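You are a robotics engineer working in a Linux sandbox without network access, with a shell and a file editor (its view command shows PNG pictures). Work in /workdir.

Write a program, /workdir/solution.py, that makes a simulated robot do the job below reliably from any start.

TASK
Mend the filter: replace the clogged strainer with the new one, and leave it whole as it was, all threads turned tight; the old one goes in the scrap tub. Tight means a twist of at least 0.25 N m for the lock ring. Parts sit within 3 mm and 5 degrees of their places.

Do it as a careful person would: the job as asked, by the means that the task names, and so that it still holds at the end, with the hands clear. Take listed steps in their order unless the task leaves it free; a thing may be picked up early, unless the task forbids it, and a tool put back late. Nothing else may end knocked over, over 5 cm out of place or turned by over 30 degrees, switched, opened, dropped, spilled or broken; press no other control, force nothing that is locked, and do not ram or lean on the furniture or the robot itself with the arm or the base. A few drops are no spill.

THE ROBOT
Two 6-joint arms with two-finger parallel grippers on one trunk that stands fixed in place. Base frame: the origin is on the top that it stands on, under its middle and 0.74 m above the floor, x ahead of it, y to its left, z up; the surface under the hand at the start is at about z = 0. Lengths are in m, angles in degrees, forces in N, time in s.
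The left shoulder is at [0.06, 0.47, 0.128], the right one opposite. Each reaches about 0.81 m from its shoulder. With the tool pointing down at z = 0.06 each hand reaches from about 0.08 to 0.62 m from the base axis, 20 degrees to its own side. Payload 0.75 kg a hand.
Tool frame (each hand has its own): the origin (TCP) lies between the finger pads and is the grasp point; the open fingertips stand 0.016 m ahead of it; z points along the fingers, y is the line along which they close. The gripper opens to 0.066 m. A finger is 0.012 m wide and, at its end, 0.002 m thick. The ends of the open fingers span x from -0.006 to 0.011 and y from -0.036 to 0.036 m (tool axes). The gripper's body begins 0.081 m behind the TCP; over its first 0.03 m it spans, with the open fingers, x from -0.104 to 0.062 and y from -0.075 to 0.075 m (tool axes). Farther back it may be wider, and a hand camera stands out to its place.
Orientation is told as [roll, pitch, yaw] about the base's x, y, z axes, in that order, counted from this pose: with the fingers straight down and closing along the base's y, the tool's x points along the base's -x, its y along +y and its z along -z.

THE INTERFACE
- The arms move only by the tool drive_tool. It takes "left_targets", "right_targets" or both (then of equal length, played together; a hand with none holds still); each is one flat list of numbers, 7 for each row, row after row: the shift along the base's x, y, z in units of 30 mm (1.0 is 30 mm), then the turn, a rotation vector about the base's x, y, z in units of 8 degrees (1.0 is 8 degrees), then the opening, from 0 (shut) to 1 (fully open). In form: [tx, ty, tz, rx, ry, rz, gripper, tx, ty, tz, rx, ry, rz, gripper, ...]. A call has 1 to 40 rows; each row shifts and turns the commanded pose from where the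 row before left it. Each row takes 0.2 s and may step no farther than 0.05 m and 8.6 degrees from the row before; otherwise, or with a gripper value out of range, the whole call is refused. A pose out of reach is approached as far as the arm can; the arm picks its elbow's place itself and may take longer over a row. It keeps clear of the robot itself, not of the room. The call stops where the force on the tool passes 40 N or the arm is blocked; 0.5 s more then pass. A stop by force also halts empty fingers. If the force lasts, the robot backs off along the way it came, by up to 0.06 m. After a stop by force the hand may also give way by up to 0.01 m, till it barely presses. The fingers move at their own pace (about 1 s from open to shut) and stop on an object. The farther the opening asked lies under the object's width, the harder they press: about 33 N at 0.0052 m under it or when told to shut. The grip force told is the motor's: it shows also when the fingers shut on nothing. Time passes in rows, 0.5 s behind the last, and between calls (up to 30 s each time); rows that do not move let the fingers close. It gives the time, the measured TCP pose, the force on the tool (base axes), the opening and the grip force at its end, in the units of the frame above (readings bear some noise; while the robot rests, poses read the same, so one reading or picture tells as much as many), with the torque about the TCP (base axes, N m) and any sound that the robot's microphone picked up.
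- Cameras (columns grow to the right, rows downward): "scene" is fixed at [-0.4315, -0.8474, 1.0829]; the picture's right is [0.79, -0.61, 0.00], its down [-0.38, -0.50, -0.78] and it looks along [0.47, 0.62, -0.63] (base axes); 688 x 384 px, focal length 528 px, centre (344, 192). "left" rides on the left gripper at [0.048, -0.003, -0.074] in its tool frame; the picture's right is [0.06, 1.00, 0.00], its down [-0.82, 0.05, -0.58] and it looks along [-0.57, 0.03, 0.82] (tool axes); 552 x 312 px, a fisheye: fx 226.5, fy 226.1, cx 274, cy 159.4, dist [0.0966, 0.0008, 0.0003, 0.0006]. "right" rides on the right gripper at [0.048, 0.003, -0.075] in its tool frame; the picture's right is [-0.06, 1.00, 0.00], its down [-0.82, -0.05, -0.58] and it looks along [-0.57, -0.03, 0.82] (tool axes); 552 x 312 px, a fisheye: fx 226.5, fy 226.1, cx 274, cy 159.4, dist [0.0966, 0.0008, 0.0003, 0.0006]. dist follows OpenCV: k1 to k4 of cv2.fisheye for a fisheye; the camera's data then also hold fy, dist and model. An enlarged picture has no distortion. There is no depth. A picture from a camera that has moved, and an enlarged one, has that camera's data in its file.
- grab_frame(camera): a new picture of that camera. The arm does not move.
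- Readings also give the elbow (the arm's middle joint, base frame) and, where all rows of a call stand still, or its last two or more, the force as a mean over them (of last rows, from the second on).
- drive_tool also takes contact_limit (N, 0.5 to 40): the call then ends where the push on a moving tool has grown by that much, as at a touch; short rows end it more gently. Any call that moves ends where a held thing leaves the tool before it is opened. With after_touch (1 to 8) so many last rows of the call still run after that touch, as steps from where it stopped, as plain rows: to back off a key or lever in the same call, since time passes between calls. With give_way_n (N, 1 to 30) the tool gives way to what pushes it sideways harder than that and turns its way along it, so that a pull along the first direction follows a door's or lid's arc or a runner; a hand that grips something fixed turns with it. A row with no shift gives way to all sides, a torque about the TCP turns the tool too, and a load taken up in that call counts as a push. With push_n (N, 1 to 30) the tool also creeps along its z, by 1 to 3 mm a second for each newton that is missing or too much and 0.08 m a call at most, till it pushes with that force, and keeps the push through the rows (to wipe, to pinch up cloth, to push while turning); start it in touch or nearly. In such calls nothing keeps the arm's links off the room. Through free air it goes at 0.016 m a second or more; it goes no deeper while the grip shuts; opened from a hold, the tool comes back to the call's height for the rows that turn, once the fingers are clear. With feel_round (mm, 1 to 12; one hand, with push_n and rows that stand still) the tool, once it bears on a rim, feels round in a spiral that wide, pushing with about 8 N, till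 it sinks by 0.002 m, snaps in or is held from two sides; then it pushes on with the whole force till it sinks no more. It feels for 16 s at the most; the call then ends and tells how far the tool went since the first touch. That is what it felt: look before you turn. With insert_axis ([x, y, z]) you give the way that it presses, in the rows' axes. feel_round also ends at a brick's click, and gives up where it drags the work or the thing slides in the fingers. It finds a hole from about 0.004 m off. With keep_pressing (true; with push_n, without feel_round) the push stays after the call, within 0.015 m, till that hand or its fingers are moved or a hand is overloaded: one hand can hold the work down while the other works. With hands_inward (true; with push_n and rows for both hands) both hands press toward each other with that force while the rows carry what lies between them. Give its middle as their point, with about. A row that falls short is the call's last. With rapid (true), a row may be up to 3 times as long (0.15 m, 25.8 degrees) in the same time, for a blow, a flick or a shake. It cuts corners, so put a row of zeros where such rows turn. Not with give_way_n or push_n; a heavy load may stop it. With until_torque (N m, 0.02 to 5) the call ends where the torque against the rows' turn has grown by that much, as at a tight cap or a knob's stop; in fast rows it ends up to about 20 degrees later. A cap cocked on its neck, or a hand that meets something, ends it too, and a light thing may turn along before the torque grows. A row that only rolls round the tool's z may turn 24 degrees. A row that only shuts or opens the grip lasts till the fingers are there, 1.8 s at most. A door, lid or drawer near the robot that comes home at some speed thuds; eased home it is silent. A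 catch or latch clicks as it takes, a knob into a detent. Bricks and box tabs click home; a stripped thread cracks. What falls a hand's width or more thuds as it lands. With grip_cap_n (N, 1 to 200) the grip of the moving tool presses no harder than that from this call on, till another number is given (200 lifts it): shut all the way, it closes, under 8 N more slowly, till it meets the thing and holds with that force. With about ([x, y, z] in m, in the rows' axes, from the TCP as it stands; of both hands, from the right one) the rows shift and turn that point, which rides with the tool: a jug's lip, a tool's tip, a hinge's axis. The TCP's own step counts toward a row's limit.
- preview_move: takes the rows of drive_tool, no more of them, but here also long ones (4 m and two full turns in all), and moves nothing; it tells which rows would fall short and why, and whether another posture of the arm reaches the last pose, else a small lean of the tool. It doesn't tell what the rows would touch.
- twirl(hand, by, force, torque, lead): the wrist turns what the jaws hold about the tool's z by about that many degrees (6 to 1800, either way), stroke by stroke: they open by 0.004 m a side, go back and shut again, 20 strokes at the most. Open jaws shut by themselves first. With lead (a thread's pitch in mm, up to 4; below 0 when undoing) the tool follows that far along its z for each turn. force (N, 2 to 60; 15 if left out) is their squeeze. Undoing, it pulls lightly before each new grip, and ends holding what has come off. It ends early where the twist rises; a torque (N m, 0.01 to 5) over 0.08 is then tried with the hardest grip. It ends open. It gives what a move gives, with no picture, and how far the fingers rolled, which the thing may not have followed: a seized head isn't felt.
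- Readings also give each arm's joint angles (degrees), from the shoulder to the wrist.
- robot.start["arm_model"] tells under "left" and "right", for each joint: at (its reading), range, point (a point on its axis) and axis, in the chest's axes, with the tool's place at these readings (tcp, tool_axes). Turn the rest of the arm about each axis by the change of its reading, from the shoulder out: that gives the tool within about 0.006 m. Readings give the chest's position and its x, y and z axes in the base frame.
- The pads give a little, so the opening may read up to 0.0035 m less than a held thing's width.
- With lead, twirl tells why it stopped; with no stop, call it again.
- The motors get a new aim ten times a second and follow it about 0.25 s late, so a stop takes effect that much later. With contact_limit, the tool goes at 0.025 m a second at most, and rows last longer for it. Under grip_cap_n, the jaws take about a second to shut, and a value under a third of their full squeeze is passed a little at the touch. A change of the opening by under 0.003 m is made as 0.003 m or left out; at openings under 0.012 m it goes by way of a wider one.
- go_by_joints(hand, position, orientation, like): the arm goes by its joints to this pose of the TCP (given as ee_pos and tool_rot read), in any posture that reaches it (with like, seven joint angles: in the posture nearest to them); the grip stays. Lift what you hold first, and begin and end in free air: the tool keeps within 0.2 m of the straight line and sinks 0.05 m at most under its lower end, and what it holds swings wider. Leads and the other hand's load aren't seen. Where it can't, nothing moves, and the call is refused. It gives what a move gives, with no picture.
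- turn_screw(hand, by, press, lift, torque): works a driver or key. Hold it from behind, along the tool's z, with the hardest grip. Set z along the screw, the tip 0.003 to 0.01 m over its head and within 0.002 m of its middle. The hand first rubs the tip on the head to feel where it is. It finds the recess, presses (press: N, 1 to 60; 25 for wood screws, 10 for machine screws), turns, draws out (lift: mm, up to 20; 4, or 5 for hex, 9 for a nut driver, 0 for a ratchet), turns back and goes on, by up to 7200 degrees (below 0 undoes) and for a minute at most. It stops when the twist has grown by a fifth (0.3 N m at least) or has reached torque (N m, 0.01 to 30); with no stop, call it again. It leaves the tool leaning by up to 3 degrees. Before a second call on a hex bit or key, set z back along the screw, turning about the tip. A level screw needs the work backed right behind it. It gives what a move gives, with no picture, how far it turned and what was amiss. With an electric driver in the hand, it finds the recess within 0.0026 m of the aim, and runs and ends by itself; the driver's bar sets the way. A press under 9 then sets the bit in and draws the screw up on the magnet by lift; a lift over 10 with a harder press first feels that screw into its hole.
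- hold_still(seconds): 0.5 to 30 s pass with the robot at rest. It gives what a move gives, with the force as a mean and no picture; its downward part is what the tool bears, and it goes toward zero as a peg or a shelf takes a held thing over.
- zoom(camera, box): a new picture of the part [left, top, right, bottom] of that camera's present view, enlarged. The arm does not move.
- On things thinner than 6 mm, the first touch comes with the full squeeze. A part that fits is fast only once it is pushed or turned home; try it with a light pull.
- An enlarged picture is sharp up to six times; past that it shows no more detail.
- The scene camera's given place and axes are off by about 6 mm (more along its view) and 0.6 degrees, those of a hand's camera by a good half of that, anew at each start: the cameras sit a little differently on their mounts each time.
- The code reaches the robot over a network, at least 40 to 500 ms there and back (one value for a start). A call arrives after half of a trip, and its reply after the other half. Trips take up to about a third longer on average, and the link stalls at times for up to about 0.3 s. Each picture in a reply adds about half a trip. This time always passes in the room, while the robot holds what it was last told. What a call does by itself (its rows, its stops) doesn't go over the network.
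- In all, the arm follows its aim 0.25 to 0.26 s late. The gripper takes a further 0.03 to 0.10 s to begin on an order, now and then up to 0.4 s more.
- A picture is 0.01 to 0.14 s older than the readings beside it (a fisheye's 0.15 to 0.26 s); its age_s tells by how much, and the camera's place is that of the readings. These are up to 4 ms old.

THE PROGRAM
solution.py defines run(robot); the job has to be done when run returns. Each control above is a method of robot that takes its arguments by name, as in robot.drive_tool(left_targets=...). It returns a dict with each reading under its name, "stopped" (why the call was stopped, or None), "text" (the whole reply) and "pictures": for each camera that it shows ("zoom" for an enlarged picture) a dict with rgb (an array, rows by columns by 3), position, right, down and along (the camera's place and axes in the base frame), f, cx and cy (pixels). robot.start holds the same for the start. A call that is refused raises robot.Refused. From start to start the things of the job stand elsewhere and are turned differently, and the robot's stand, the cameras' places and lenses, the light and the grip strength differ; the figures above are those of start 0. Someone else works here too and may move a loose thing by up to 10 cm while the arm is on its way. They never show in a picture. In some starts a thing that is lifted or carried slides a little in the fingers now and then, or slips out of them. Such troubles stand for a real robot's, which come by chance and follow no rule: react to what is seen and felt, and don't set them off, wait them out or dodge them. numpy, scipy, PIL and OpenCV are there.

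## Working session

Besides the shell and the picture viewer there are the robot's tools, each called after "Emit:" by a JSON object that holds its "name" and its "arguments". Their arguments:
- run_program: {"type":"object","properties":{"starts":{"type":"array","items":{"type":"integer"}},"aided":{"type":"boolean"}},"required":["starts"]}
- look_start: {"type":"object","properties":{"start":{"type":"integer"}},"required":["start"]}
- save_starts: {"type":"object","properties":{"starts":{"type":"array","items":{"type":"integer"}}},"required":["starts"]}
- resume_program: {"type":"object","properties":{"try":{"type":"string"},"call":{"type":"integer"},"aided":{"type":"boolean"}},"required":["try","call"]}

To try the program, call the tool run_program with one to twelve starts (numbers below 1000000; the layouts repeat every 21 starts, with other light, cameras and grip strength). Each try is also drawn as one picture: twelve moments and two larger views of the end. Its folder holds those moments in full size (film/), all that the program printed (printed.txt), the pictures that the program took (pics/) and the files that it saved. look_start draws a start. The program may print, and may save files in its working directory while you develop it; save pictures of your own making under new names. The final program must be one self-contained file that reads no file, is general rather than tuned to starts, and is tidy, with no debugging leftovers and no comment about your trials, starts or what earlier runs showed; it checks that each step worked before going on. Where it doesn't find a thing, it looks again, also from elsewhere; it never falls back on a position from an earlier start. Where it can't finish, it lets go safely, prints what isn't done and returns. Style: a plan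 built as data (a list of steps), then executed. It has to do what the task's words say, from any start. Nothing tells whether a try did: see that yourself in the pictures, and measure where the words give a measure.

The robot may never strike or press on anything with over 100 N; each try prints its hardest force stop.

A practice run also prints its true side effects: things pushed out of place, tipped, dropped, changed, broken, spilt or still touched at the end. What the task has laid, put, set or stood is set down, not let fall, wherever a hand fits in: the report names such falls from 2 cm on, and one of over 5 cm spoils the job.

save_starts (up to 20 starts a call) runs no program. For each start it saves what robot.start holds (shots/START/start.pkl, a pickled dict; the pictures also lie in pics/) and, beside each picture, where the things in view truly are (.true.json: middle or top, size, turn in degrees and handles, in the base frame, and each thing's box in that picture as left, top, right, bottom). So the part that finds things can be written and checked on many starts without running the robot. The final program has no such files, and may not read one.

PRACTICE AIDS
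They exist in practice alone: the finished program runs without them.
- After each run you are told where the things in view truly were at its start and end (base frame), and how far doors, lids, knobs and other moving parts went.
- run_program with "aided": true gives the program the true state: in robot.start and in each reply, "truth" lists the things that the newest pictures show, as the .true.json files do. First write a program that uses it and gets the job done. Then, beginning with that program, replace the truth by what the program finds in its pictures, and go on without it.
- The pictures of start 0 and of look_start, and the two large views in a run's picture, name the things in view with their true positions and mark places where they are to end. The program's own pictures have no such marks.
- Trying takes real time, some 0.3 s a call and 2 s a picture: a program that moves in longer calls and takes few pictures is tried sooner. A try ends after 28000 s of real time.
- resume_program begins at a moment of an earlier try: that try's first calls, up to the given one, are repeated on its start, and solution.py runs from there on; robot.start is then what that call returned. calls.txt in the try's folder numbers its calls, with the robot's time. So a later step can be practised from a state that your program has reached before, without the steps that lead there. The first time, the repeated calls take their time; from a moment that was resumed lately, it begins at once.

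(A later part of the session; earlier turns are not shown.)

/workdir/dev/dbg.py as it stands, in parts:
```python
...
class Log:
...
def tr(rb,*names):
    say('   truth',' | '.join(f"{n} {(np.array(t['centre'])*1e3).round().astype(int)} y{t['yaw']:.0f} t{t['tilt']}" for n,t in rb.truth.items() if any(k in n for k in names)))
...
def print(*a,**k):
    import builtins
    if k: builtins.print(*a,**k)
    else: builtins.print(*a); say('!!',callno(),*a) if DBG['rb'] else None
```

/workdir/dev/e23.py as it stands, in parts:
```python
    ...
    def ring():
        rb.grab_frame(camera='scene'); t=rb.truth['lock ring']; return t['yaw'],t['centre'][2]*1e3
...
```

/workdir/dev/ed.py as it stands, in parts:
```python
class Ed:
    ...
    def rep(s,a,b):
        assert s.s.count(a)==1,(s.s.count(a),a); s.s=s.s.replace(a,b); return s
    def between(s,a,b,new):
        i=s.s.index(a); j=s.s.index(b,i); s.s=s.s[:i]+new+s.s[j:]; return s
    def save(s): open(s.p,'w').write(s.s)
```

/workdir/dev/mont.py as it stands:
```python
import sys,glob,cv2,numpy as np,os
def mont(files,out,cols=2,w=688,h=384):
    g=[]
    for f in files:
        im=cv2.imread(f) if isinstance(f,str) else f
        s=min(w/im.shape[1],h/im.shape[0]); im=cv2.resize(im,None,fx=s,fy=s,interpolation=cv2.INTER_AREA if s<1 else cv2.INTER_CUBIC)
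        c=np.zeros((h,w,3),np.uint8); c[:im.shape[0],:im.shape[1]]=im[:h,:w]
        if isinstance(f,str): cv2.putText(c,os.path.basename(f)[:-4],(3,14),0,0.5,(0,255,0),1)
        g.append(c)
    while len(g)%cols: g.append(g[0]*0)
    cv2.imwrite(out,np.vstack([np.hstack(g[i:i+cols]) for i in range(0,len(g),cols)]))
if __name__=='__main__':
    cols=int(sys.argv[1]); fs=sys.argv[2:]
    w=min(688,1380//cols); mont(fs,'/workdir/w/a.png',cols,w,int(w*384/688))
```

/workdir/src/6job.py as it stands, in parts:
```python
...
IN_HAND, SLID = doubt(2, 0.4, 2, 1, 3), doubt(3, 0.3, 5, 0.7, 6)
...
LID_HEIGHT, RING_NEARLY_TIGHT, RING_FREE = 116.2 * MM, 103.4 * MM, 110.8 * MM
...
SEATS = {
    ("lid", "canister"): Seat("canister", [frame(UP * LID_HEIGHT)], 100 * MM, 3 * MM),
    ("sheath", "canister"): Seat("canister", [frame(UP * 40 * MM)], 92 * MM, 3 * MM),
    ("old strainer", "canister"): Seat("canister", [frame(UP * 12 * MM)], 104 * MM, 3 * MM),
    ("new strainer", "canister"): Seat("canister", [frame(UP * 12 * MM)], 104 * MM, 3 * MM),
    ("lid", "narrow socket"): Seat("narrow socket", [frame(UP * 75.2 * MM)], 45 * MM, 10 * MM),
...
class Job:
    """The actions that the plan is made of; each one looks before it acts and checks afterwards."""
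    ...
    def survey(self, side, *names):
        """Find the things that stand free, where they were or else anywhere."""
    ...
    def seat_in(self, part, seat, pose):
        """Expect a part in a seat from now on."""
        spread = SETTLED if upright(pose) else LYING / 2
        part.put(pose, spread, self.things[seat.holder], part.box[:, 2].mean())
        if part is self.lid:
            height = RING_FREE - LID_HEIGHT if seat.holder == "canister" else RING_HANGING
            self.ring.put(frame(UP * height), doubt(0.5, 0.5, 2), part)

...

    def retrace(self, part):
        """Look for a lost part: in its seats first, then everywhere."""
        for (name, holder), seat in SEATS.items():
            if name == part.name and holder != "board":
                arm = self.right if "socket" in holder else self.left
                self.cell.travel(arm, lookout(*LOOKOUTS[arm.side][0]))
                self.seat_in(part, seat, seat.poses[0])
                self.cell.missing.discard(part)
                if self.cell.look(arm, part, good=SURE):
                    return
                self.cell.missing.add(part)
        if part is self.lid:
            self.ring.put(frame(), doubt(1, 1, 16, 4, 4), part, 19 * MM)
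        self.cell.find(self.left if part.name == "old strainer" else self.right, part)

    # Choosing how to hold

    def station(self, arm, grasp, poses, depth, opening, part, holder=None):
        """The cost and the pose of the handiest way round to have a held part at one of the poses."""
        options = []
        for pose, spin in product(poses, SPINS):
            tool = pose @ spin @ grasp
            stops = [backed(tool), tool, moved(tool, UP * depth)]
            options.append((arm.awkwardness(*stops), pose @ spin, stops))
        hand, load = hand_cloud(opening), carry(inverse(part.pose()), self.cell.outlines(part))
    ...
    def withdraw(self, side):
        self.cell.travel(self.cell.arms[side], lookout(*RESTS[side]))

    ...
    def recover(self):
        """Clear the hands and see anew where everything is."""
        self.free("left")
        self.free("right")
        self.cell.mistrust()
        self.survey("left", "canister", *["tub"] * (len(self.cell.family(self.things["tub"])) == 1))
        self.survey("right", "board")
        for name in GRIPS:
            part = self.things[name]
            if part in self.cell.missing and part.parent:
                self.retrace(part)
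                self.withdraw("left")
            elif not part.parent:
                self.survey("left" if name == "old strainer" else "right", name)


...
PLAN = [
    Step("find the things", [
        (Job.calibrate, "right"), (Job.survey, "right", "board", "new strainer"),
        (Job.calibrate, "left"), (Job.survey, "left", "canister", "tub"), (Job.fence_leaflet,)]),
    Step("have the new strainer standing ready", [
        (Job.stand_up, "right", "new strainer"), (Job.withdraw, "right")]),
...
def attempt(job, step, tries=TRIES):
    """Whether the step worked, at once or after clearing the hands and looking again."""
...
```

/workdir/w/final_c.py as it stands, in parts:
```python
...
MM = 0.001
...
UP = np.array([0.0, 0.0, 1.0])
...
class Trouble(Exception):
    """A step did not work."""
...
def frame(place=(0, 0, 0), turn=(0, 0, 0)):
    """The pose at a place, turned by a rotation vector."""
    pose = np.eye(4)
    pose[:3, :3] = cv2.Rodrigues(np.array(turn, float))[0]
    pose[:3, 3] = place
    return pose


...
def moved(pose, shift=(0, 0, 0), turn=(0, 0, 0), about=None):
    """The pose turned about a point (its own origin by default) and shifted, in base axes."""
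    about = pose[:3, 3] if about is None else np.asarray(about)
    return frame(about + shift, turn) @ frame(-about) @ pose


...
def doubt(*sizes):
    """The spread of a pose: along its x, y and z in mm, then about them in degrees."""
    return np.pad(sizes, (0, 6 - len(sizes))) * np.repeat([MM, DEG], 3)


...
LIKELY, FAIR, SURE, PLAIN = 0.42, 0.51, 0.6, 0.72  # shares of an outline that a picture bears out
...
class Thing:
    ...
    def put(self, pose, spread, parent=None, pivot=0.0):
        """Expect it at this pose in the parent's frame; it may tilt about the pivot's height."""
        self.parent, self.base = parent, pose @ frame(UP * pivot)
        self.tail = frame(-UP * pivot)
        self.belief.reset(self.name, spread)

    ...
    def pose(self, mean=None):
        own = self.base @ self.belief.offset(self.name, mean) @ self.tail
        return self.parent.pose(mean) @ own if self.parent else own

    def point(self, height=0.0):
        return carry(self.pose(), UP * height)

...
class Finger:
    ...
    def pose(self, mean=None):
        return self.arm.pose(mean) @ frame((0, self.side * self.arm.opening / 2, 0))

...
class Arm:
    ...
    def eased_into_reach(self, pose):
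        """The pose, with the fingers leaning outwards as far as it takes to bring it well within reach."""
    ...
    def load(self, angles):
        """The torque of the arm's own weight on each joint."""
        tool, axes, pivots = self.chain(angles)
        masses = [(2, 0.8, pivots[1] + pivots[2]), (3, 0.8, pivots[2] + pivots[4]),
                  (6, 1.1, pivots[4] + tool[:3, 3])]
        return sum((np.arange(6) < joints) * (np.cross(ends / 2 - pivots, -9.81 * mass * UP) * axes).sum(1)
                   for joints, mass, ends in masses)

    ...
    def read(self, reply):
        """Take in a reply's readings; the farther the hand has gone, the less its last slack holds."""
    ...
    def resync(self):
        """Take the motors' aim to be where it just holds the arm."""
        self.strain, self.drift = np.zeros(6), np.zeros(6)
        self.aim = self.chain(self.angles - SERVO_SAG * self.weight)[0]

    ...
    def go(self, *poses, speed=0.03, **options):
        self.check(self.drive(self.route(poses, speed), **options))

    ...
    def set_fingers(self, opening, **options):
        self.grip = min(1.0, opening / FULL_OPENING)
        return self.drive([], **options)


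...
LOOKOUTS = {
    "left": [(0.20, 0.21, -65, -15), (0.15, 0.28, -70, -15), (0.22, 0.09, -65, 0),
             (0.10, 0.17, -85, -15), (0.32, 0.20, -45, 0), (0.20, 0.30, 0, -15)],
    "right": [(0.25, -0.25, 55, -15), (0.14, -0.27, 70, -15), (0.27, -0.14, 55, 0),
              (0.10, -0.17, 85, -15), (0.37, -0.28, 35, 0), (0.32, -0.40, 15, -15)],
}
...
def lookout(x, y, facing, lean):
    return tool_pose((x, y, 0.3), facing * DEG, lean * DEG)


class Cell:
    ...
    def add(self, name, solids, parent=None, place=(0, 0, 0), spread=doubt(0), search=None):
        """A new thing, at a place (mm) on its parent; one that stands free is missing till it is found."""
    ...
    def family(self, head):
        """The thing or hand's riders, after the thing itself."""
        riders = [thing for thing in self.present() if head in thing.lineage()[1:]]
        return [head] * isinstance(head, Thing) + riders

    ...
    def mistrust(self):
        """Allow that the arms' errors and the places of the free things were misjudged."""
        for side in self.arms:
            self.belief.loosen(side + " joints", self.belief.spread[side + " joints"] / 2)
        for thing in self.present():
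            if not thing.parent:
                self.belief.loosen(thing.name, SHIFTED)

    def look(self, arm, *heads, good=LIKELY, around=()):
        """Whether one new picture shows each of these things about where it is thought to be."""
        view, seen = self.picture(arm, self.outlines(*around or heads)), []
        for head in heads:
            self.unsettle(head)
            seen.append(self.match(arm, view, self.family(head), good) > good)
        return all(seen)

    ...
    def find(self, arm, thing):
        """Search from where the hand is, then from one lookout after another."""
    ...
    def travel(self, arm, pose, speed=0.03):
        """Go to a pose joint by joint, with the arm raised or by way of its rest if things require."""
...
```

Emit:
{"name": "run_program", "arguments": {"starts": [41,46,47,50,51,53,56,65,79,80,91]}}

```text
start 41: the program ran to its end; ended at 1061 s after 598 calls; force stops 0; side effects: none; picture: runs/059_start41/film.png
truly, at the start (base frame, m): filter canister middle [0.194, 0.081, 0.058], turned -77.0 degrees; strainer middle [0.069, -0.13, 0.018], turned -121.0 degrees; filter lid middle [0.194, 0.081, 0.136], turned -77.0 degrees; lock ring middle [0.194, 0.081, 0.112], turned -77.0 degrees; red magnet middle [0.194, 0.081, 0.111], turned -77.0 degrees; scrap tub top [0.162, 0.28, 0.004], turned -95.0 degrees; leaflet middle [0.394, 0.375, 0.133], turned -98.0 degrees; scrap tub middle [0.162, 0.28, 0.025], turned -95.0 degrees; service board middle [0.205, -0.241, 0.027], turned -121.0 degrees; plug middle [0.592, -0.66, 0.134], turned -90.0 degrees
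truly, at the end (base frame, m): filter canister middle [0.196, 0.077, 0.058], turned -85.0 degrees; strainer middle [0.197, 0.077, 0.072], turned -99.0 degrees; filter lid middle [0.197, 0.077, 0.136], turned -65.0 degrees; lock ring middle [0.196, 0.077, 0.112], turned 94.0 degrees; red magnet middle [0.197, 0.077, 0.111], turned -69.0 degrees; clogged strainer middle [0.16, 0.298, 0.023], turned -5.0 degrees; scrap tub top [0.162, 0.28, 0.004], turned -95.0 degrees; leaflet middle [0.394, 0.375, 0.133], turned -98.0 degrees; scrap tub middle [0.162, 0.28, 0.025], turned -95.0 degrees; service board middle [0.205, -0.242, 0.027], turned -121.0 degrees
Trying to undo the ring and take off the lid with the magnet: the lid does not come out alone
The lock ring is drawn tight with 0.46 N m.
The filter is mended.

start 46: the program ran to its end; ended at 2159 s after 672 calls; force stops 0; side effects: none; picture: runs/059_start46/film.png
truly, at the start (base frame, m): filter canister middle [0.222, 0.054, 0.058], turned -91.0 degrees; strainer middle [0.176, -0.25, 0.069], turned -149.0 degrees; filter lid middle [0.222, 0.054, 0.136], turned -91.0 degrees; lock ring middle [0.222, 0.054, 0.112], turned -91.0 degrees; red magnet middle [0.222, 0.054, 0.111], turned -91.0 degrees; scrap tub top [0.217, 0.269, 0.004], turned -105.0 degrees; leaflet middle [0.469, 0.374, 0.133], turned -97.0 degrees; scrap tub middle [0.217, 0.269, 0.025], turned -105.0 degrees; service board middle [0.238, -0.234, 0.027], turned -96.0 degrees; plug middle [0.642, -0.66, 0.134], turned -90.0 degrees
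truly, at the end (base frame, m): filter canister middle [0.219, 0.055, 0.058], turned -87.0 degrees; strainer middle [0.176, -0.25, 0.069], turned -149.0 degrees; filter lid middle [0.219, 0.055, 0.136], turned -68.0 degrees; lock ring middle [0.219, 0.055, 0.121], turned 99.0 degrees; red magnet middle [0.219, 0.055, 0.111], turned -77.0 degrees; scrap tub top [0.217, 0.269, 0.004], turned -105.0 degrees; scrap tub middle [0.217, 0.269, 0.025], turned -105.0 degrees; service board middle [0.238, -0.234, 0.027], turned -96.0 degrees; leaflet middle [0.469, 0.374, 0.133], turned -97.0 degrees
Trying to undo the ring and take off the lid with the magnet: the lid does not come out alone
Trying to undo the ring and take off the lid with the magnet: the right arm was stopped: stopped in row 6 (right hand): the held thing left the tool; the commanded pose is now the measured one
Trying to undo the ring and take off the lid with the magnet: the canister is nowhere to be seen
Trying to undo the ring and take off the lid with the magnet: the canister is nowhere to be seen
Trying to undo the ring and take off the lid with the magnet: the canister is nowhere to be seen
Trying to undo the ring and take off the lid with the magnet: the canister is nowhere to be seen
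Trying to undo the ring and take off the lid with the magnet: the canister is nowhere to be seen
Trying to undo the ring and take off the lid with the magnet: the canister is nowhere to be seen
Not done: undo the ring and take off the lid with the magnet; take out the sheath; lay the clogged strainer in the tub; put the new strainer in; put the sheath back; put the lid back with the magnet; tighten the ring; clear the hands

start 47: the program ran to its end; ended at 883 s after 501 calls; force stops 0; side effects: none; picture: runs/059_start47/film.png
truly, at the start (base frame, m): filter canister middle [0.281, 0.09, 0.058], turned -99.0 degrees; strainer middle [0.261, -0.259, 0.069], turned -50.0 degrees; filter lid middle [0.281, 0.09, 0.136], turned -99.0 degrees; lock ring middle [0.281, 0.09, 0.112], turned -99.0 degrees; red magnet middle [0.281, 0.09, 0.111], turned -99.0 degrees; scrap tub top [0.27, 0.314, 0.004], turned -81.0 degrees; scrap tub middle [0.27, 0.314, 0.025], turned -81.0 degrees; leaflet middle [0.516, 0.407, 0.133], turned -75.0 degrees; service board middle [0.292, -0.228, 0.027], turned -81.0 degrees
truly, at the end (base frame, m): filter canister middle [0.278, 0.096, 0.058], turned -94.0 degrees; strainer middle [0.278, 0.097, 0.072], turned -20.0 degrees; filter lid middle [0.278, 0.096, 0.136], turned -70.0 degrees; lock ring middle [0.278, 0.096, 0.112], turned -47.0 degrees; red magnet middle [0.278, 0.096, 0.111], turned -70.0 degrees; clogged strainer middle [0.272, 0.321, 0.023], turned -171.0 degrees; scrap tub top [0.27, 0.314, 0.004], turned -81.0 degrees; scrap tub middle [0.27, 0.314, 0.025], turned -81.0 degrees; service board middle [0.292, -0.228, 0.027], turned -81.0 degrees; leaflet middle [0.516, 0.407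, 0.133], turned -75.0 degrees
The lock ring is drawn tight with 0.51 N m.
The filter is mended.

start 50: the program ran to its end; ended at 1170 s after 690 calls; force stops 0; side effects: none; picture: runs/059_start50/film.png
truly, at the start (base frame, m): filter canister middle [0.28, 0.07, 0.058], turned -95.0 degrees; strainer middle [0.248, -0.226, 0.069], turned 9.0 degrees; filter lid middle [0.28, 0.07, 0.136], turned -95.0 degrees; lock ring middle [0.28, 0.07, 0.112], turned -95.0 degrees; red magnet middle [0.28, 0.07, 0.111], turned -95.0 degrees; scrap tub top [0.27, 0.298, 0.004], turned -108.0 degrees; scrap tub middle [0.27, 0.298, 0.025], turned -108.0 degrees; service board middle [0.341, -0.233, 0.027], turned -109.0 degrees; leaflet middle [0.598, 0.413, 0.133], turned -90.0 degrees
truly, at the end (base frame, m): filter canister middle [0.278, 0.07, 0.058], turned -91.0 degrees; strainer middle [0.278, 0.071, 0.072], turned 24.0 degrees; filter lid middle [0.278, 0.071, 0.136], turned -81.0 degrees; lock ring middle [0.278, 0.07, 0.112], turned -137.0 degrees; red magnet middle [0.278, 0.071, 0.111], turned -88.0 degrees; clogged strainer middle [0.279, 0.303, 0.023], turned 162.0 degrees; scrap tub top [0.27, 0.298, 0.004], turned -108.0 degrees; scrap tub middle [0.27, 0.298, 0.025], turned -108.0 degrees; service board middle [0.341, -0.233, 0.027], turned -109.0 degrees
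Trying to undo the ring and take off the lid with the magnet: the lid does not come out alone
Trying to undo the ring and take off the lid with the magnet: the lid does not come out alone
The lock ring is drawn tight with 0.62 N m.
The filter is mended.

start 51: the program ran to its end; ended at 850 s after 494 calls; force stops 0; side effects: none; picture: runs/059_start51/film.png
truly, at the start (base frame, m): filter canister middle [0.273, 0.076, 0.058], turned -94.0 degrees; strainer middle [0.307, -0.178, 0.069], turned -13.0 degrees; filter lid middle [0.273, 0.076, 0.136], turned -94.0 degrees; lock ring middle [0.273, 0.076, 0.112], turned -94.0 degrees; red magnet middle [0.273, 0.076, 0.111], turned -94.0 degrees; scrap tub top [0.263, 0.296, 0.004], turned -85.0 degrees; scrap tub middle [0.263, 0.296, 0.025], turned -85.0 degrees; leaflet middle [0.491, 0.416, 0.133], turned -93.0 degrees; service board middle [0.294, -0.219, 0.027], turned -114.0 degrees
truly, at the end (base frame, m): filter canister middle [0.271, 0.078, 0.058], turned -90.0 degrees; strainer middle [0.271, 0.079, 0.072], turned 16.0 degrees; filter lid middle [0.272, 0.079, 0.136], turned -98.0 degrees; lock ring middle [0.271, 0.078, 0.112], turned -70.0 degrees; red magnet middle [0.272, 0.079, 0.111], turned -98.0 degrees; clogged strainer middle [0.261, 0.304, 0.023], turned -176.0 degrees; scrap tub top [0.263, 0.296, 0.004], turned -85.0 degrees; scrap tub middle [0.263, 0.296, 0.025], turned -85.0 degrees; service board middle [0.294, -0.219, 0.027], turned -114.0 degrees; leaflet middle [0.491, 0.416, 0.133], turned -93.0 degrees
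The lock ring is drawn tight with 0.73 N m.
The filter is mended.

start 53: the program ran to its end; ended at 917 s after 533 calls; force stops 0; side effects: none; picture: runs/059_start53/film.png
truly, at the start (base frame, m): filter canister middle [0.185, 0.019, 0.058], turned -100.0 degrees; strainer middle [0.244, -0.223, 0.069], turned -159.0 degrees; filter lid middle [0.185, 0.019, 0.136], turned -100.0 degrees; lock ring middle [0.185, 0.019, 0.112], turned -100.0 degrees; red magnet middle [0.185, 0.019, 0.111], turned -100.0 degrees; scrap tub top [0.169, 0.239, 0.004], turned -98.0 degrees; leaflet middle [0.438, 0.342, 0.133], turned -106.0 degrees; scrap tub middle [0.169, 0.239, 0.025], turned -98.0 degrees; service board middle [0.212, -0.242, 0.027], turned -91.0 degrees
truly, at the end (base frame, m): filter canister middle [0.183, 0.014, 0.058], turned -95.0 degrees; strainer middle [0.182, 0.014, 0.072], turned -146.0 degrees; filter lid middle [0.183, 0.014, 0.136], turned -93.0 degrees; lock ring middle [0.183, 0.014, 0.112], turned -124.0 degrees; red magnet middle [0.183, 0.014, 0.111], turned -93.0 degrees; clogged strainer middle [0.182, 0.25, 0.022], turned 171.0 degrees; scrap tub top [0.169, 0.239, 0.004], turned -98.0 degrees; scrap tub middle [0.169, 0.239, 0.025], turned -98.0 degrees; service board middle [0.212, -0.242, 0.027], turned -91.0 degrees; leaflet middle [0.438, 0.342, 0.133], turned -106.0 degrees
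The lock ring is drawn tight with 0.45 N m.
The filter is mended.

start 56: the program ran to its end; ended at 1034 s after 507 calls; force stops 0; side effects: none; picture: runs/059_start56/film.png
truly, at the start (base frame, m): filter canister middle [0.317, 0.078, 0.058], turned -76.0 degrees; strainer middle [0.172, -0.122, 0.069], turned -165.0 degrees; filter lid middle [0.317, 0.078, 0.136], turned -76.0 degrees; lock ring middle [0.317, 0.078, 0.112], turned -76.0 degrees; red magnet middle [0.317, 0.078, 0.111], turned -76.0 degrees; scrap tub top [0.214, 0.304, 0.004], turned -72.0 degrees; leaflet middle [0.479, 0.426, 0.133], turned -108.0 degrees; service board middle [0.25, -0.2, 0.027], turned -92.0 degrees; scrap tub middle [0.214, 0.304, 0.025], turned -72.0 degrees
truly, at the end (base frame, m): filter canister middle [0.316, 0.076, 0.058], turned -76.0 degrees; strainer middle [0.316, 0.076, 0.072], turned -179.0 degrees; filter lid middle [0.317, 0.077, 0.136], turned -75.0 degrees; lock ring middle [0.316, 0.076, 0.112], turned -37.0 degrees; red magnet middle [0.317, 0.077, 0.111], turned -75.0 degrees; clogged strainer middle [0.213, 0.311, 0.023], turned -162.0 degrees; scrap tub top [0.214, 0.304, 0.004], turned -72.0 degrees; scrap tub middle [0.214, 0.304, 0.025], turned -72.0 degrees; service board middle [0.25, -0.199, 0.027], turned -92.0 degrees; leaflet middle [0.479, 0.426, 0.133], turned -108.0 degrees
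The lock ring is drawn tight with 0.45 N m.
The filter is mended.

start 65: the program ran to its end; ended at 870 s after 503 calls; force stops 0; side effects: none; picture: runs/059_start65/film.png
truly, at the start (base frame, m): filter canister middle [0.291, 0.056, 0.058], turned -81.0 degrees; strainer middle [0.312, -0.221, 0.069], turned 66.0 degrees; filter lid middle [0.291, 0.056, 0.136], turned -81.0 degrees; lock ring middle [0.291, 0.056, 0.112], turned -81.0 degrees; red magnet middle [0.291, 0.056, 0.111], turned -81.0 degrees; scrap tub top [0.273, 0.308, 0.004], turned -94.0 degrees; scrap tub middle [0.273, 0.308, 0.025], turned -94.0 degrees; service board middle [0.305, -0.227, 0.027], turned -112.0 degrees; leaflet middle [0.574, 0.426, 0.133], turned -99.0 degrees
truly, at the end (base frame, m): filter canister middle [0.29, 0.049, 0.058], turned -78.0 degrees; strainer middle [0.291, 0.049, 0.072], turned 80.0 degrees; filter lid middle [0.291, 0.05, 0.136], turned -80.0 degrees; lock ring middle [0.29, 0.049, 0.112], turned -68.0 degrees; red magnet middle [0.291, 0.05, 0.111], turned -80.0 degrees; clogged strainer middle [0.274, 0.316, 0.023], turned 176.0 degrees; scrap tub top [0.273, 0.308, 0.004], turned -94.0 degrees; scrap tub middle [0.273, 0.308, 0.025], turned -94.0 degrees; service board middle [0.305, -0.227, 0.027], turned -112.0 degrees; leaflet middle [0.574, 0.426, 0.133], turned -99.0 degrees
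The lock ring is drawn tight with 0.50 N m.
The filter is mended.

start 79: the program ran to its end; ended at 846 s after 487 calls; force stops 0; side effects: none; picture: runs/059_start79/film.png
truly, at the start (base frame, m): filter canister middle [0.223, 0.004, 0.058], turned -92.0 degrees; strainer middle [0.287, -0.189, 0.069], turned -40.0 degrees; filter lid middle [0.223, 0.004, 0.136], turned -92.0 degrees; lock ring middle [0.223, 0.004, 0.112], turned -92.0 degrees; red magnet middle [0.223, 0.004, 0.111], turned -92.0 degrees; scrap tub top [0.224, 0.221, 0.004], turned -83.0 degrees; scrap tub middle [0.224, 0.221, 0.025], turned -83.0 degrees; service board middle [0.266, -0.255, 0.027], turned -89.0 degrees; leaflet middle [0.455, 0.38, 0.133], turned -101.0 degrees
truly, at the end (base frame, m): filter canister middle [0.222, 0.012, 0.058], turned -89.0 degrees; strainer middle [0.222, 0.013, 0.072], turned 33.0 degrees; filter lid middle [0.222, 0.012, 0.136], turned -92.0 degrees; lock ring middle [0.222, 0.012, 0.112], turned -60.0 degrees; red magnet middle [0.222, 0.012, 0.111], turned -92.0 degrees; clogged strainer middle [0.222, 0.239, 0.023], turned -173.0 degrees; scrap tub top [0.224, 0.221, 0.004], turned -83.0 degrees; service board middle [0.266, -0.255, 0.027], turned -89.0 degrees; scrap tub middle [0.224, 0.221, 0.025], turned -83.0 degrees; leaflet middle [0.455, 0.38, 0.133], turned -101.0 degrees
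The lock ring is drawn tight with 0.47 N m.
The filter is mended.

start 80: the program ran to its end; ended at 858 s after 508 calls; force stops 0; side effects: none; picture: runs/059_start80/film.png
truly, at the start (base frame, m): filter canister middle [0.234, 0.041, 0.058], turned -96.0 degrees; strainer middle [0.213, -0.26, 0.069], turned 58.0 degrees; filter lid middle [0.234, 0.041, 0.136], turned -96.0 degrees; lock ring middle [0.234, 0.041, 0.112], turned -96.0 degrees; red magnet middle [0.234, 0.041, 0.111], turned -96.0 degrees; scrap tub top [0.21, 0.265, 0.004], turned -115.0 degrees; leaflet middle [0.448, 0.344, 0.133], turned -98.0 degrees; scrap tub middle [0.21, 0.265, 0.025], turned -115.0 degrees; service board middle [0.31, -0.255, 0.027], turned -92.0 degrees
truly, at the end (base frame, m): filter canister middle [0.229, 0.042, 0.058], turned -94.0 degrees; strainer middle [0.228, 0.041, 0.072], turned 74.0 degrees; filter lid middle [0.229, 0.042, 0.136], turned -95.0 degrees; lock ring middle [0.229, 0.042, 0.112], turned -78.0 degrees; red magnet middle [0.229, 0.042, 0.111], turned -95.0 degrees; clogged strainer middle [0.222, 0.271, 0.023], turned 154.0 degrees; scrap tub top [0.21, 0.265, 0.004], turned -115.0 degrees; scrap tub middle [0.21, 0.265, 0.025], turned -115.0 degrees; service board middle [0.311, -0.255, 0.027], turned -92.0 degrees; leaflet middle [0.448, 0.344, 0.133], turned -98.0 degrees
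The lock ring is drawn tight with 0.52 N m.
The filter is mended.

start 91: the program ran to its end; ended at 886 s after 475 calls; force stops 0; side effects: none; picture: runs/059_start91/film.png
truly, at the start (base frame, m): filter canister middle [0.304, -0.009, 0.058], turned -79.0 degrees; strainer middle [0.179, -0.322, 0.069], turned -34.0 degrees; filter lid middle [0.304, -0.009, 0.136], turned -79.0 degrees; lock ring middle [0.304, -0.009, 0.112], turned -79.0 degrees; red magnet middle [0.304, -0.009, 0.111], turned -79.0 degrees; scrap tub top [0.214, 0.261, 0.004], turned -83.0 degrees; scrap tub middle [0.214, 0.261, 0.025], turned -83.0 degrees; leaflet middle [0.449, 0.373, 0.133], turned -103.0 degrees; service board middle [0.263, -0.277, 0.027], turned -86.0 degrees
truly, at the end (base frame, m): filter canister middle [0.302, -0.006, 0.058], turned -77.0 degrees; strainer middle [0.302, -0.005, 0.072], turned -64.0 degrees; filter lid middle [0.302, -0.005, 0.136], turned -79.0 degrees; lock ring middle [0.302, -0.006, 0.112], turned -111.0 degrees; red magnet middle [0.302, -0.005, 0.111], turned -79.0 degrees; clogged strainer middle [0.222, 0.271, 0.023], turned -173.0 degrees; scrap tub top [0.214, 0.261, 0.004], turned -83.0 degrees; scrap tub middle [0.214, 0.261, 0.025], turned -83.0 degrees; service board middle [0.263, -0.277, 0.027], turned -86.0 degrees; leaflet middle [0.449, 0.373, 0.133], turned -103.0 degrees
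The lock ring is drawn tight with 0.46 N m.
The filter is mended.
```

```bash
cd /workdir; cp -r src w/src_059; grep -n "hold_still" runs/059_start46/calls.txt | head; cat > w/pc.py <<'E'
import glob,os,sys
sys.path.insert(0,'/workdir/dev')
from mont import mont
run,lo,hi,cols=sys.argv[1],int(sys.argv[2]),int(sys.argv[3]),int(sys.argv[4])
calls=[l.split() for l in open(f'/workdir/runs/{run}/calls.txt')]
shots=[int(c[0]) for c in calls if c[-1] in('zoom','grab_frame')]
fs=sorted(glob.glob(f'/workdir/runs/{run}/pics/*.png'),key=lambda f:(int(os.path.basename(f).split('_')[0])))[3:]
k=[i for i,c in enumerate(shots) if lo<=c<=hi]; print([(shots[i],os.path.basename(fs[i])[:-4]) for i in k])
w=1500//cols; mont([fs[i] for i in k],'/workdir/w/a.png',cols,w,w)
E
```

```text
150:150 315.9 s hold_still
153:153 319.7 s hold_still
239:239 466.4 s hold_still
242:242 470.2 s hold_still
313:313 742.9 s hold_still
316:316 746.7 s hold_still
384:384 995.5 s hold_still
387:387 999.4 s hold_still
454:454 1266.3 s hold_still
457:457 1270.1 s hold_still
```

```bash
cd /workdir; python3 w/pc.py 059_start46 138 275 6
```

```text
[(138, '170_zoom'), (140, '172_zoom'), (145, '178_zoom'), (159, '193_zoom'), (161, '195_zoom'), (165, '200_zoom'), (170, '205_zoom'), (179, '215_zoom'), (181, '217_zoom'), (183, '219_zoom'), (188, '224_zoom'), (194, '231_zoom'), (196, '233_zoom'), (199, '236_zoom'), (205, '243_zoom'), (223, '263_zoom'), (225, '265_zoom'), (230, '270_zoom'), (235, '275_zoom'), (236, '276_zoom'), (248, '289_zoom'), (249, '290_left'), (250, '291_zoom'), (251, '292_zoom'), (253, '295_left'), (254, '296_zoom'), (256, '298_left'), (257, '299_zoom'), (258, '300_zoom'), (261, '304_left'), (262, '305_zoom'), (264, '307_left'), (265, '308_zoom'), (266, '309_zoom'), (267, '311_zoom'), (270, '314_left'),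 (271, '315_zoom'), (274, '318_left'), (275, '319_zoom')]
```

View /workdir/w/a.png

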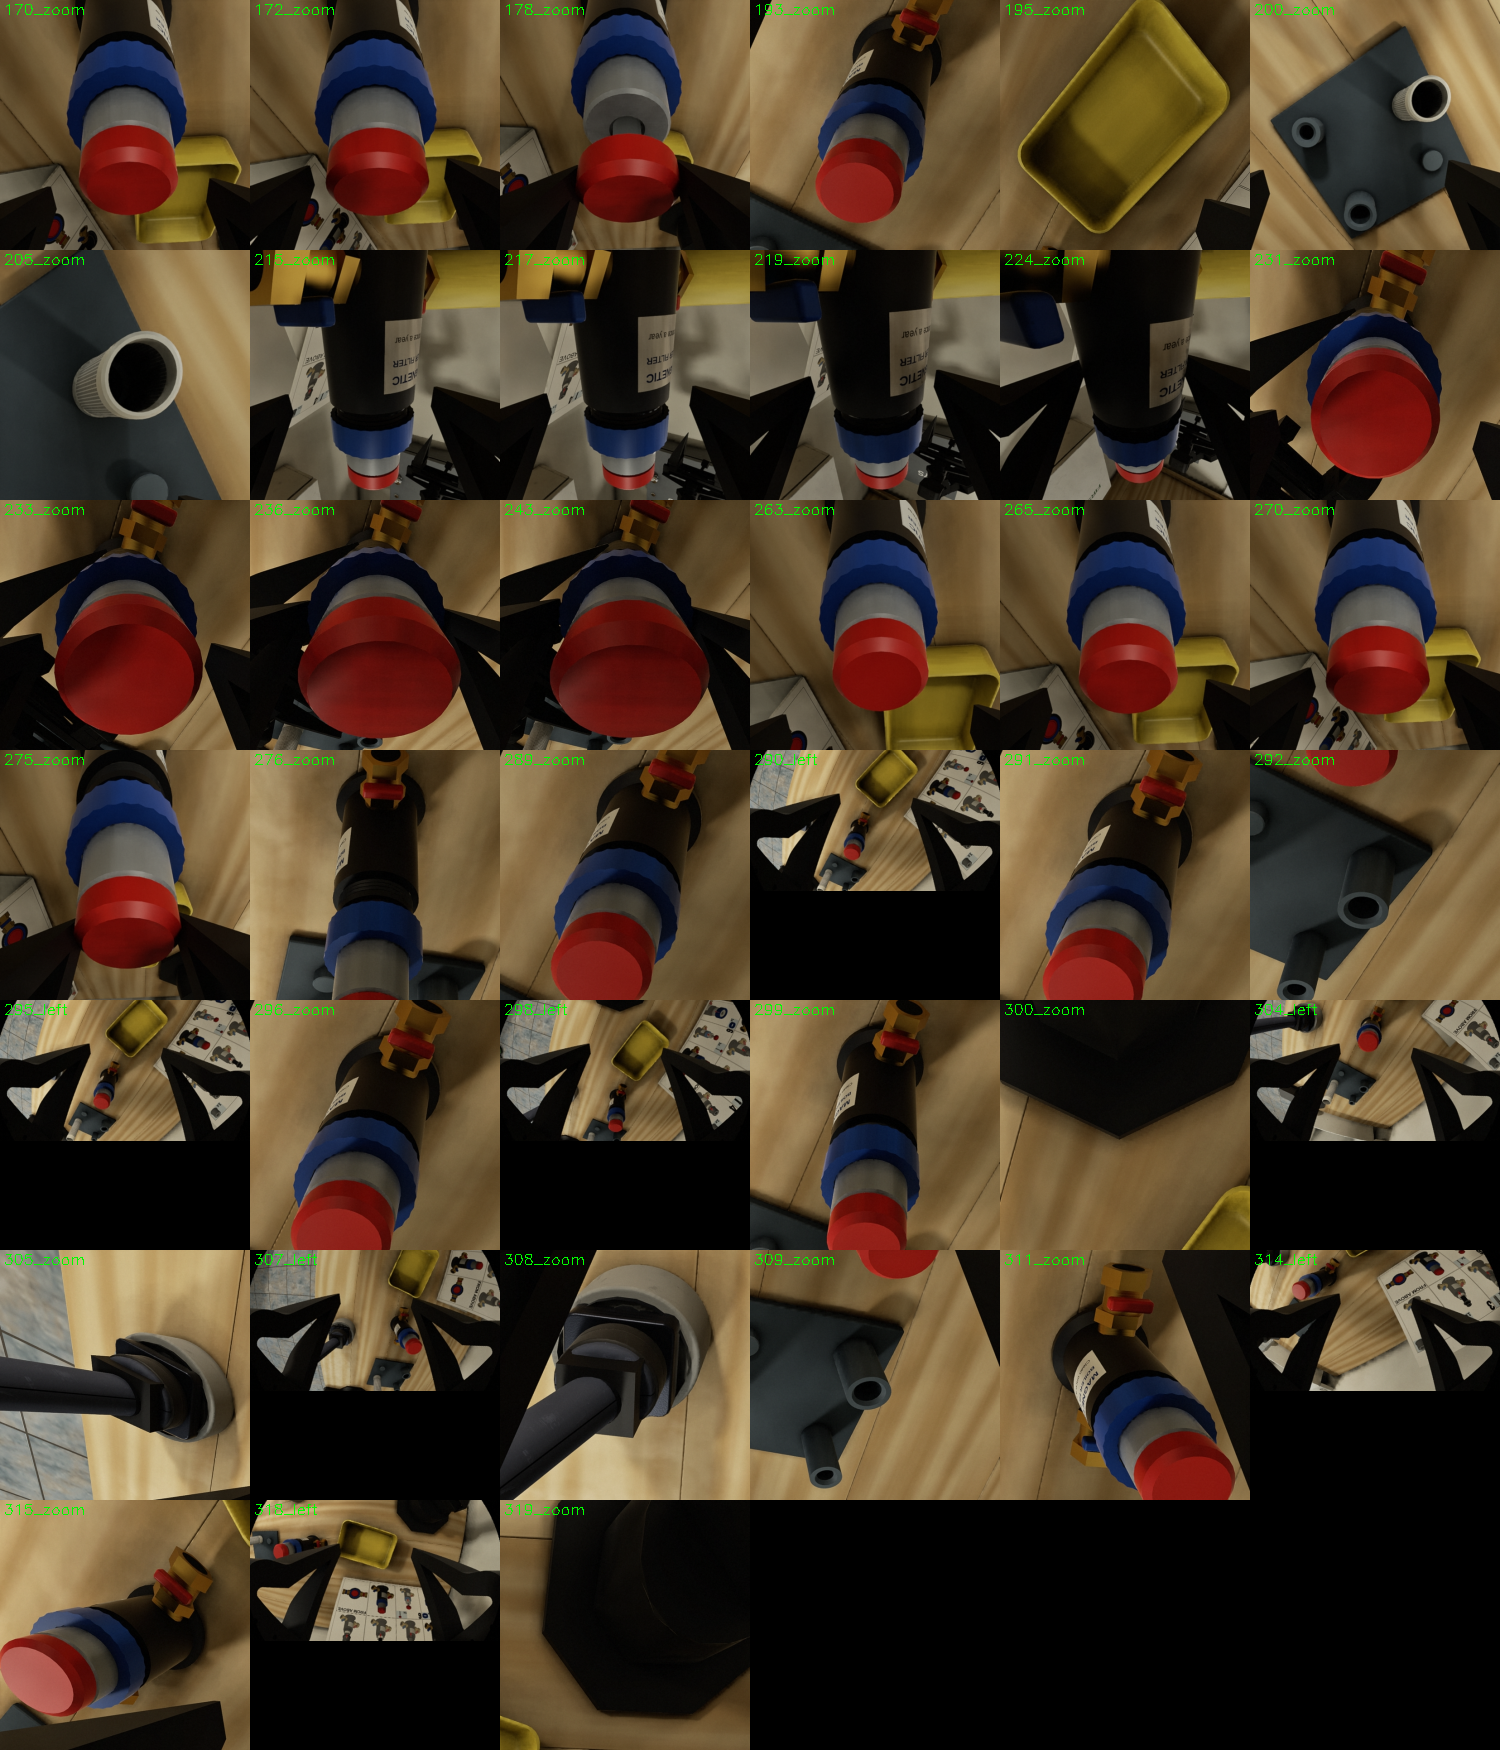

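```bash
cd /workdir/dev; python3 - <<'E'
from ed import Ed
Ed('6job.py').between('''    def retrace(self, part):
''','''    # Choosing how to hold
''','''    def fell_back(self, part):
        """Whether a lost part is seen in one of its seats."""
        for (name, holder), seat in SEATS.items():
            if name == part.name and holder != "board":
                arm = self.right if "socket" in holder else self.left
                self.cell.travel(arm, lookout(*LOOKOUTS[arm.side][0]))
                self.seat_in(part, seat, seat.poses[0])
                self.cell.missing.discard(part)
                if self.cell.look(arm, part, good=SURE):
                    return True
                self.cell.missing.add(part)
        return False

    def retrace(self, part):
        """Look for a lost part: in its seats first, then everywhere."""
        if not self.fell_back(part):
            if part is self.lid:
                self.ring.put(frame(), doubt(1, 1, 16, 4, 4), part, 19 * MM)
            self.cell.find(self.left if part.name == "old strainer" else self.right, part)

    def account_for_lid(self):
        """A lost lid may hide what it fell on; where no bare canister was found, it is taken to be on it."""
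        if self.lid in self.cell.missing and not self.fell_back(self.lid):
            self.withdraw("right")
            if self.canister in self.cell.missing:
                seat = SEATS["lid", "canister"]
                self.seat_in(self.lid, seat, seat.poses[0])
                self.cell.missing.discard(self.lid)

''').rep('''        self.cell.mistrust()
        self.survey("left", "canister", *''','''        self.cell.mistrust()
        self.account_for_lid()
        self.survey("left", "canister", *''').save()
E
cd ..; cat > dev/e25.py <<'E'
DROP={}
_leave=Job.leave
def _l(self,arm):
    held=self.cell.family(arm)[:1]
    if held and DROP.get(held[0].name,0)>1 and arm in self.ways_out and self.ways_out[arm][2,3]-arm.pose()[2,3]>0.03:
        arm.go(moved(arm.pose(),UP*MM*DROP.pop(held[0].name)),speed=0.015,free=False); arm.set_fingers(arm.opening+0.012); arm.set_fingers(0.0); raise Trouble('dropped on purpose')
    _leave(self,arm)
Job.leave=_l
def run(robot):
    rb=Log(robot); DBG['rb']=rb
    now=rb.start; rb.start=pickle.load(open('/workdir/shots/46/start.pkl','rb'))
    J=Job(rb); R=J.right; C=J.cell
    for a in C.arms.values(): a.told=None; a.read(now); a.resync()
    R.set_fingers(0.06); R.go(R.eased_into_reach(moved(R.pose(),UP*0.05)),speed=0.015); J.withdraw('right')
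    attempt(J,PLAN[0])
    def lose(): J.lid.put(frame(),IN_HAND,R); C.missing.add(J.lid)
    def rec(tag):
        try: J.recover(); r='ok'
        except Trouble as e: r=str(e)
        print(tag,r,'lid on',getattr(J.lid.parent,'name',J.lid.parent),[t.name for t in C.missing],(J.canister.point()*1e3).round())
    J.seat_in(J.lid,SEATS['lid','canister'],frame(UP*LID_HEIGHT))
    lose(); rec('A')
    lose(); J.canister.base=moved(J.canister.base,(0.05,-0.04,0)); rec('B1'); rec('B2')
    print('lid off',attempt(J,PLAN[2])); DROP['lid']=15
    print('lid on',attempt(J,PLAN[7])); tr(rb,'canister','lid','ring')
E
dev/build.sh dev/e25.py; sed -n '234,240p' runs/059_start46/calls.txt
```

```text
234 459.0 s drive_tool
235 459.2 s zoom
236 460.1 s zoom
237 461.8 s preview_move
238 464.6 s drive_tool
239 466.4 s hold_still
240 467.3 s drive_tool
```

Emit:
{"name": "save_starts", "arguments": {"starts": [46]}}

```text
shots/46: start.pkl, pics/000_scene.true.json, pics/000_right.true.json, pics/000_left.true.json
```

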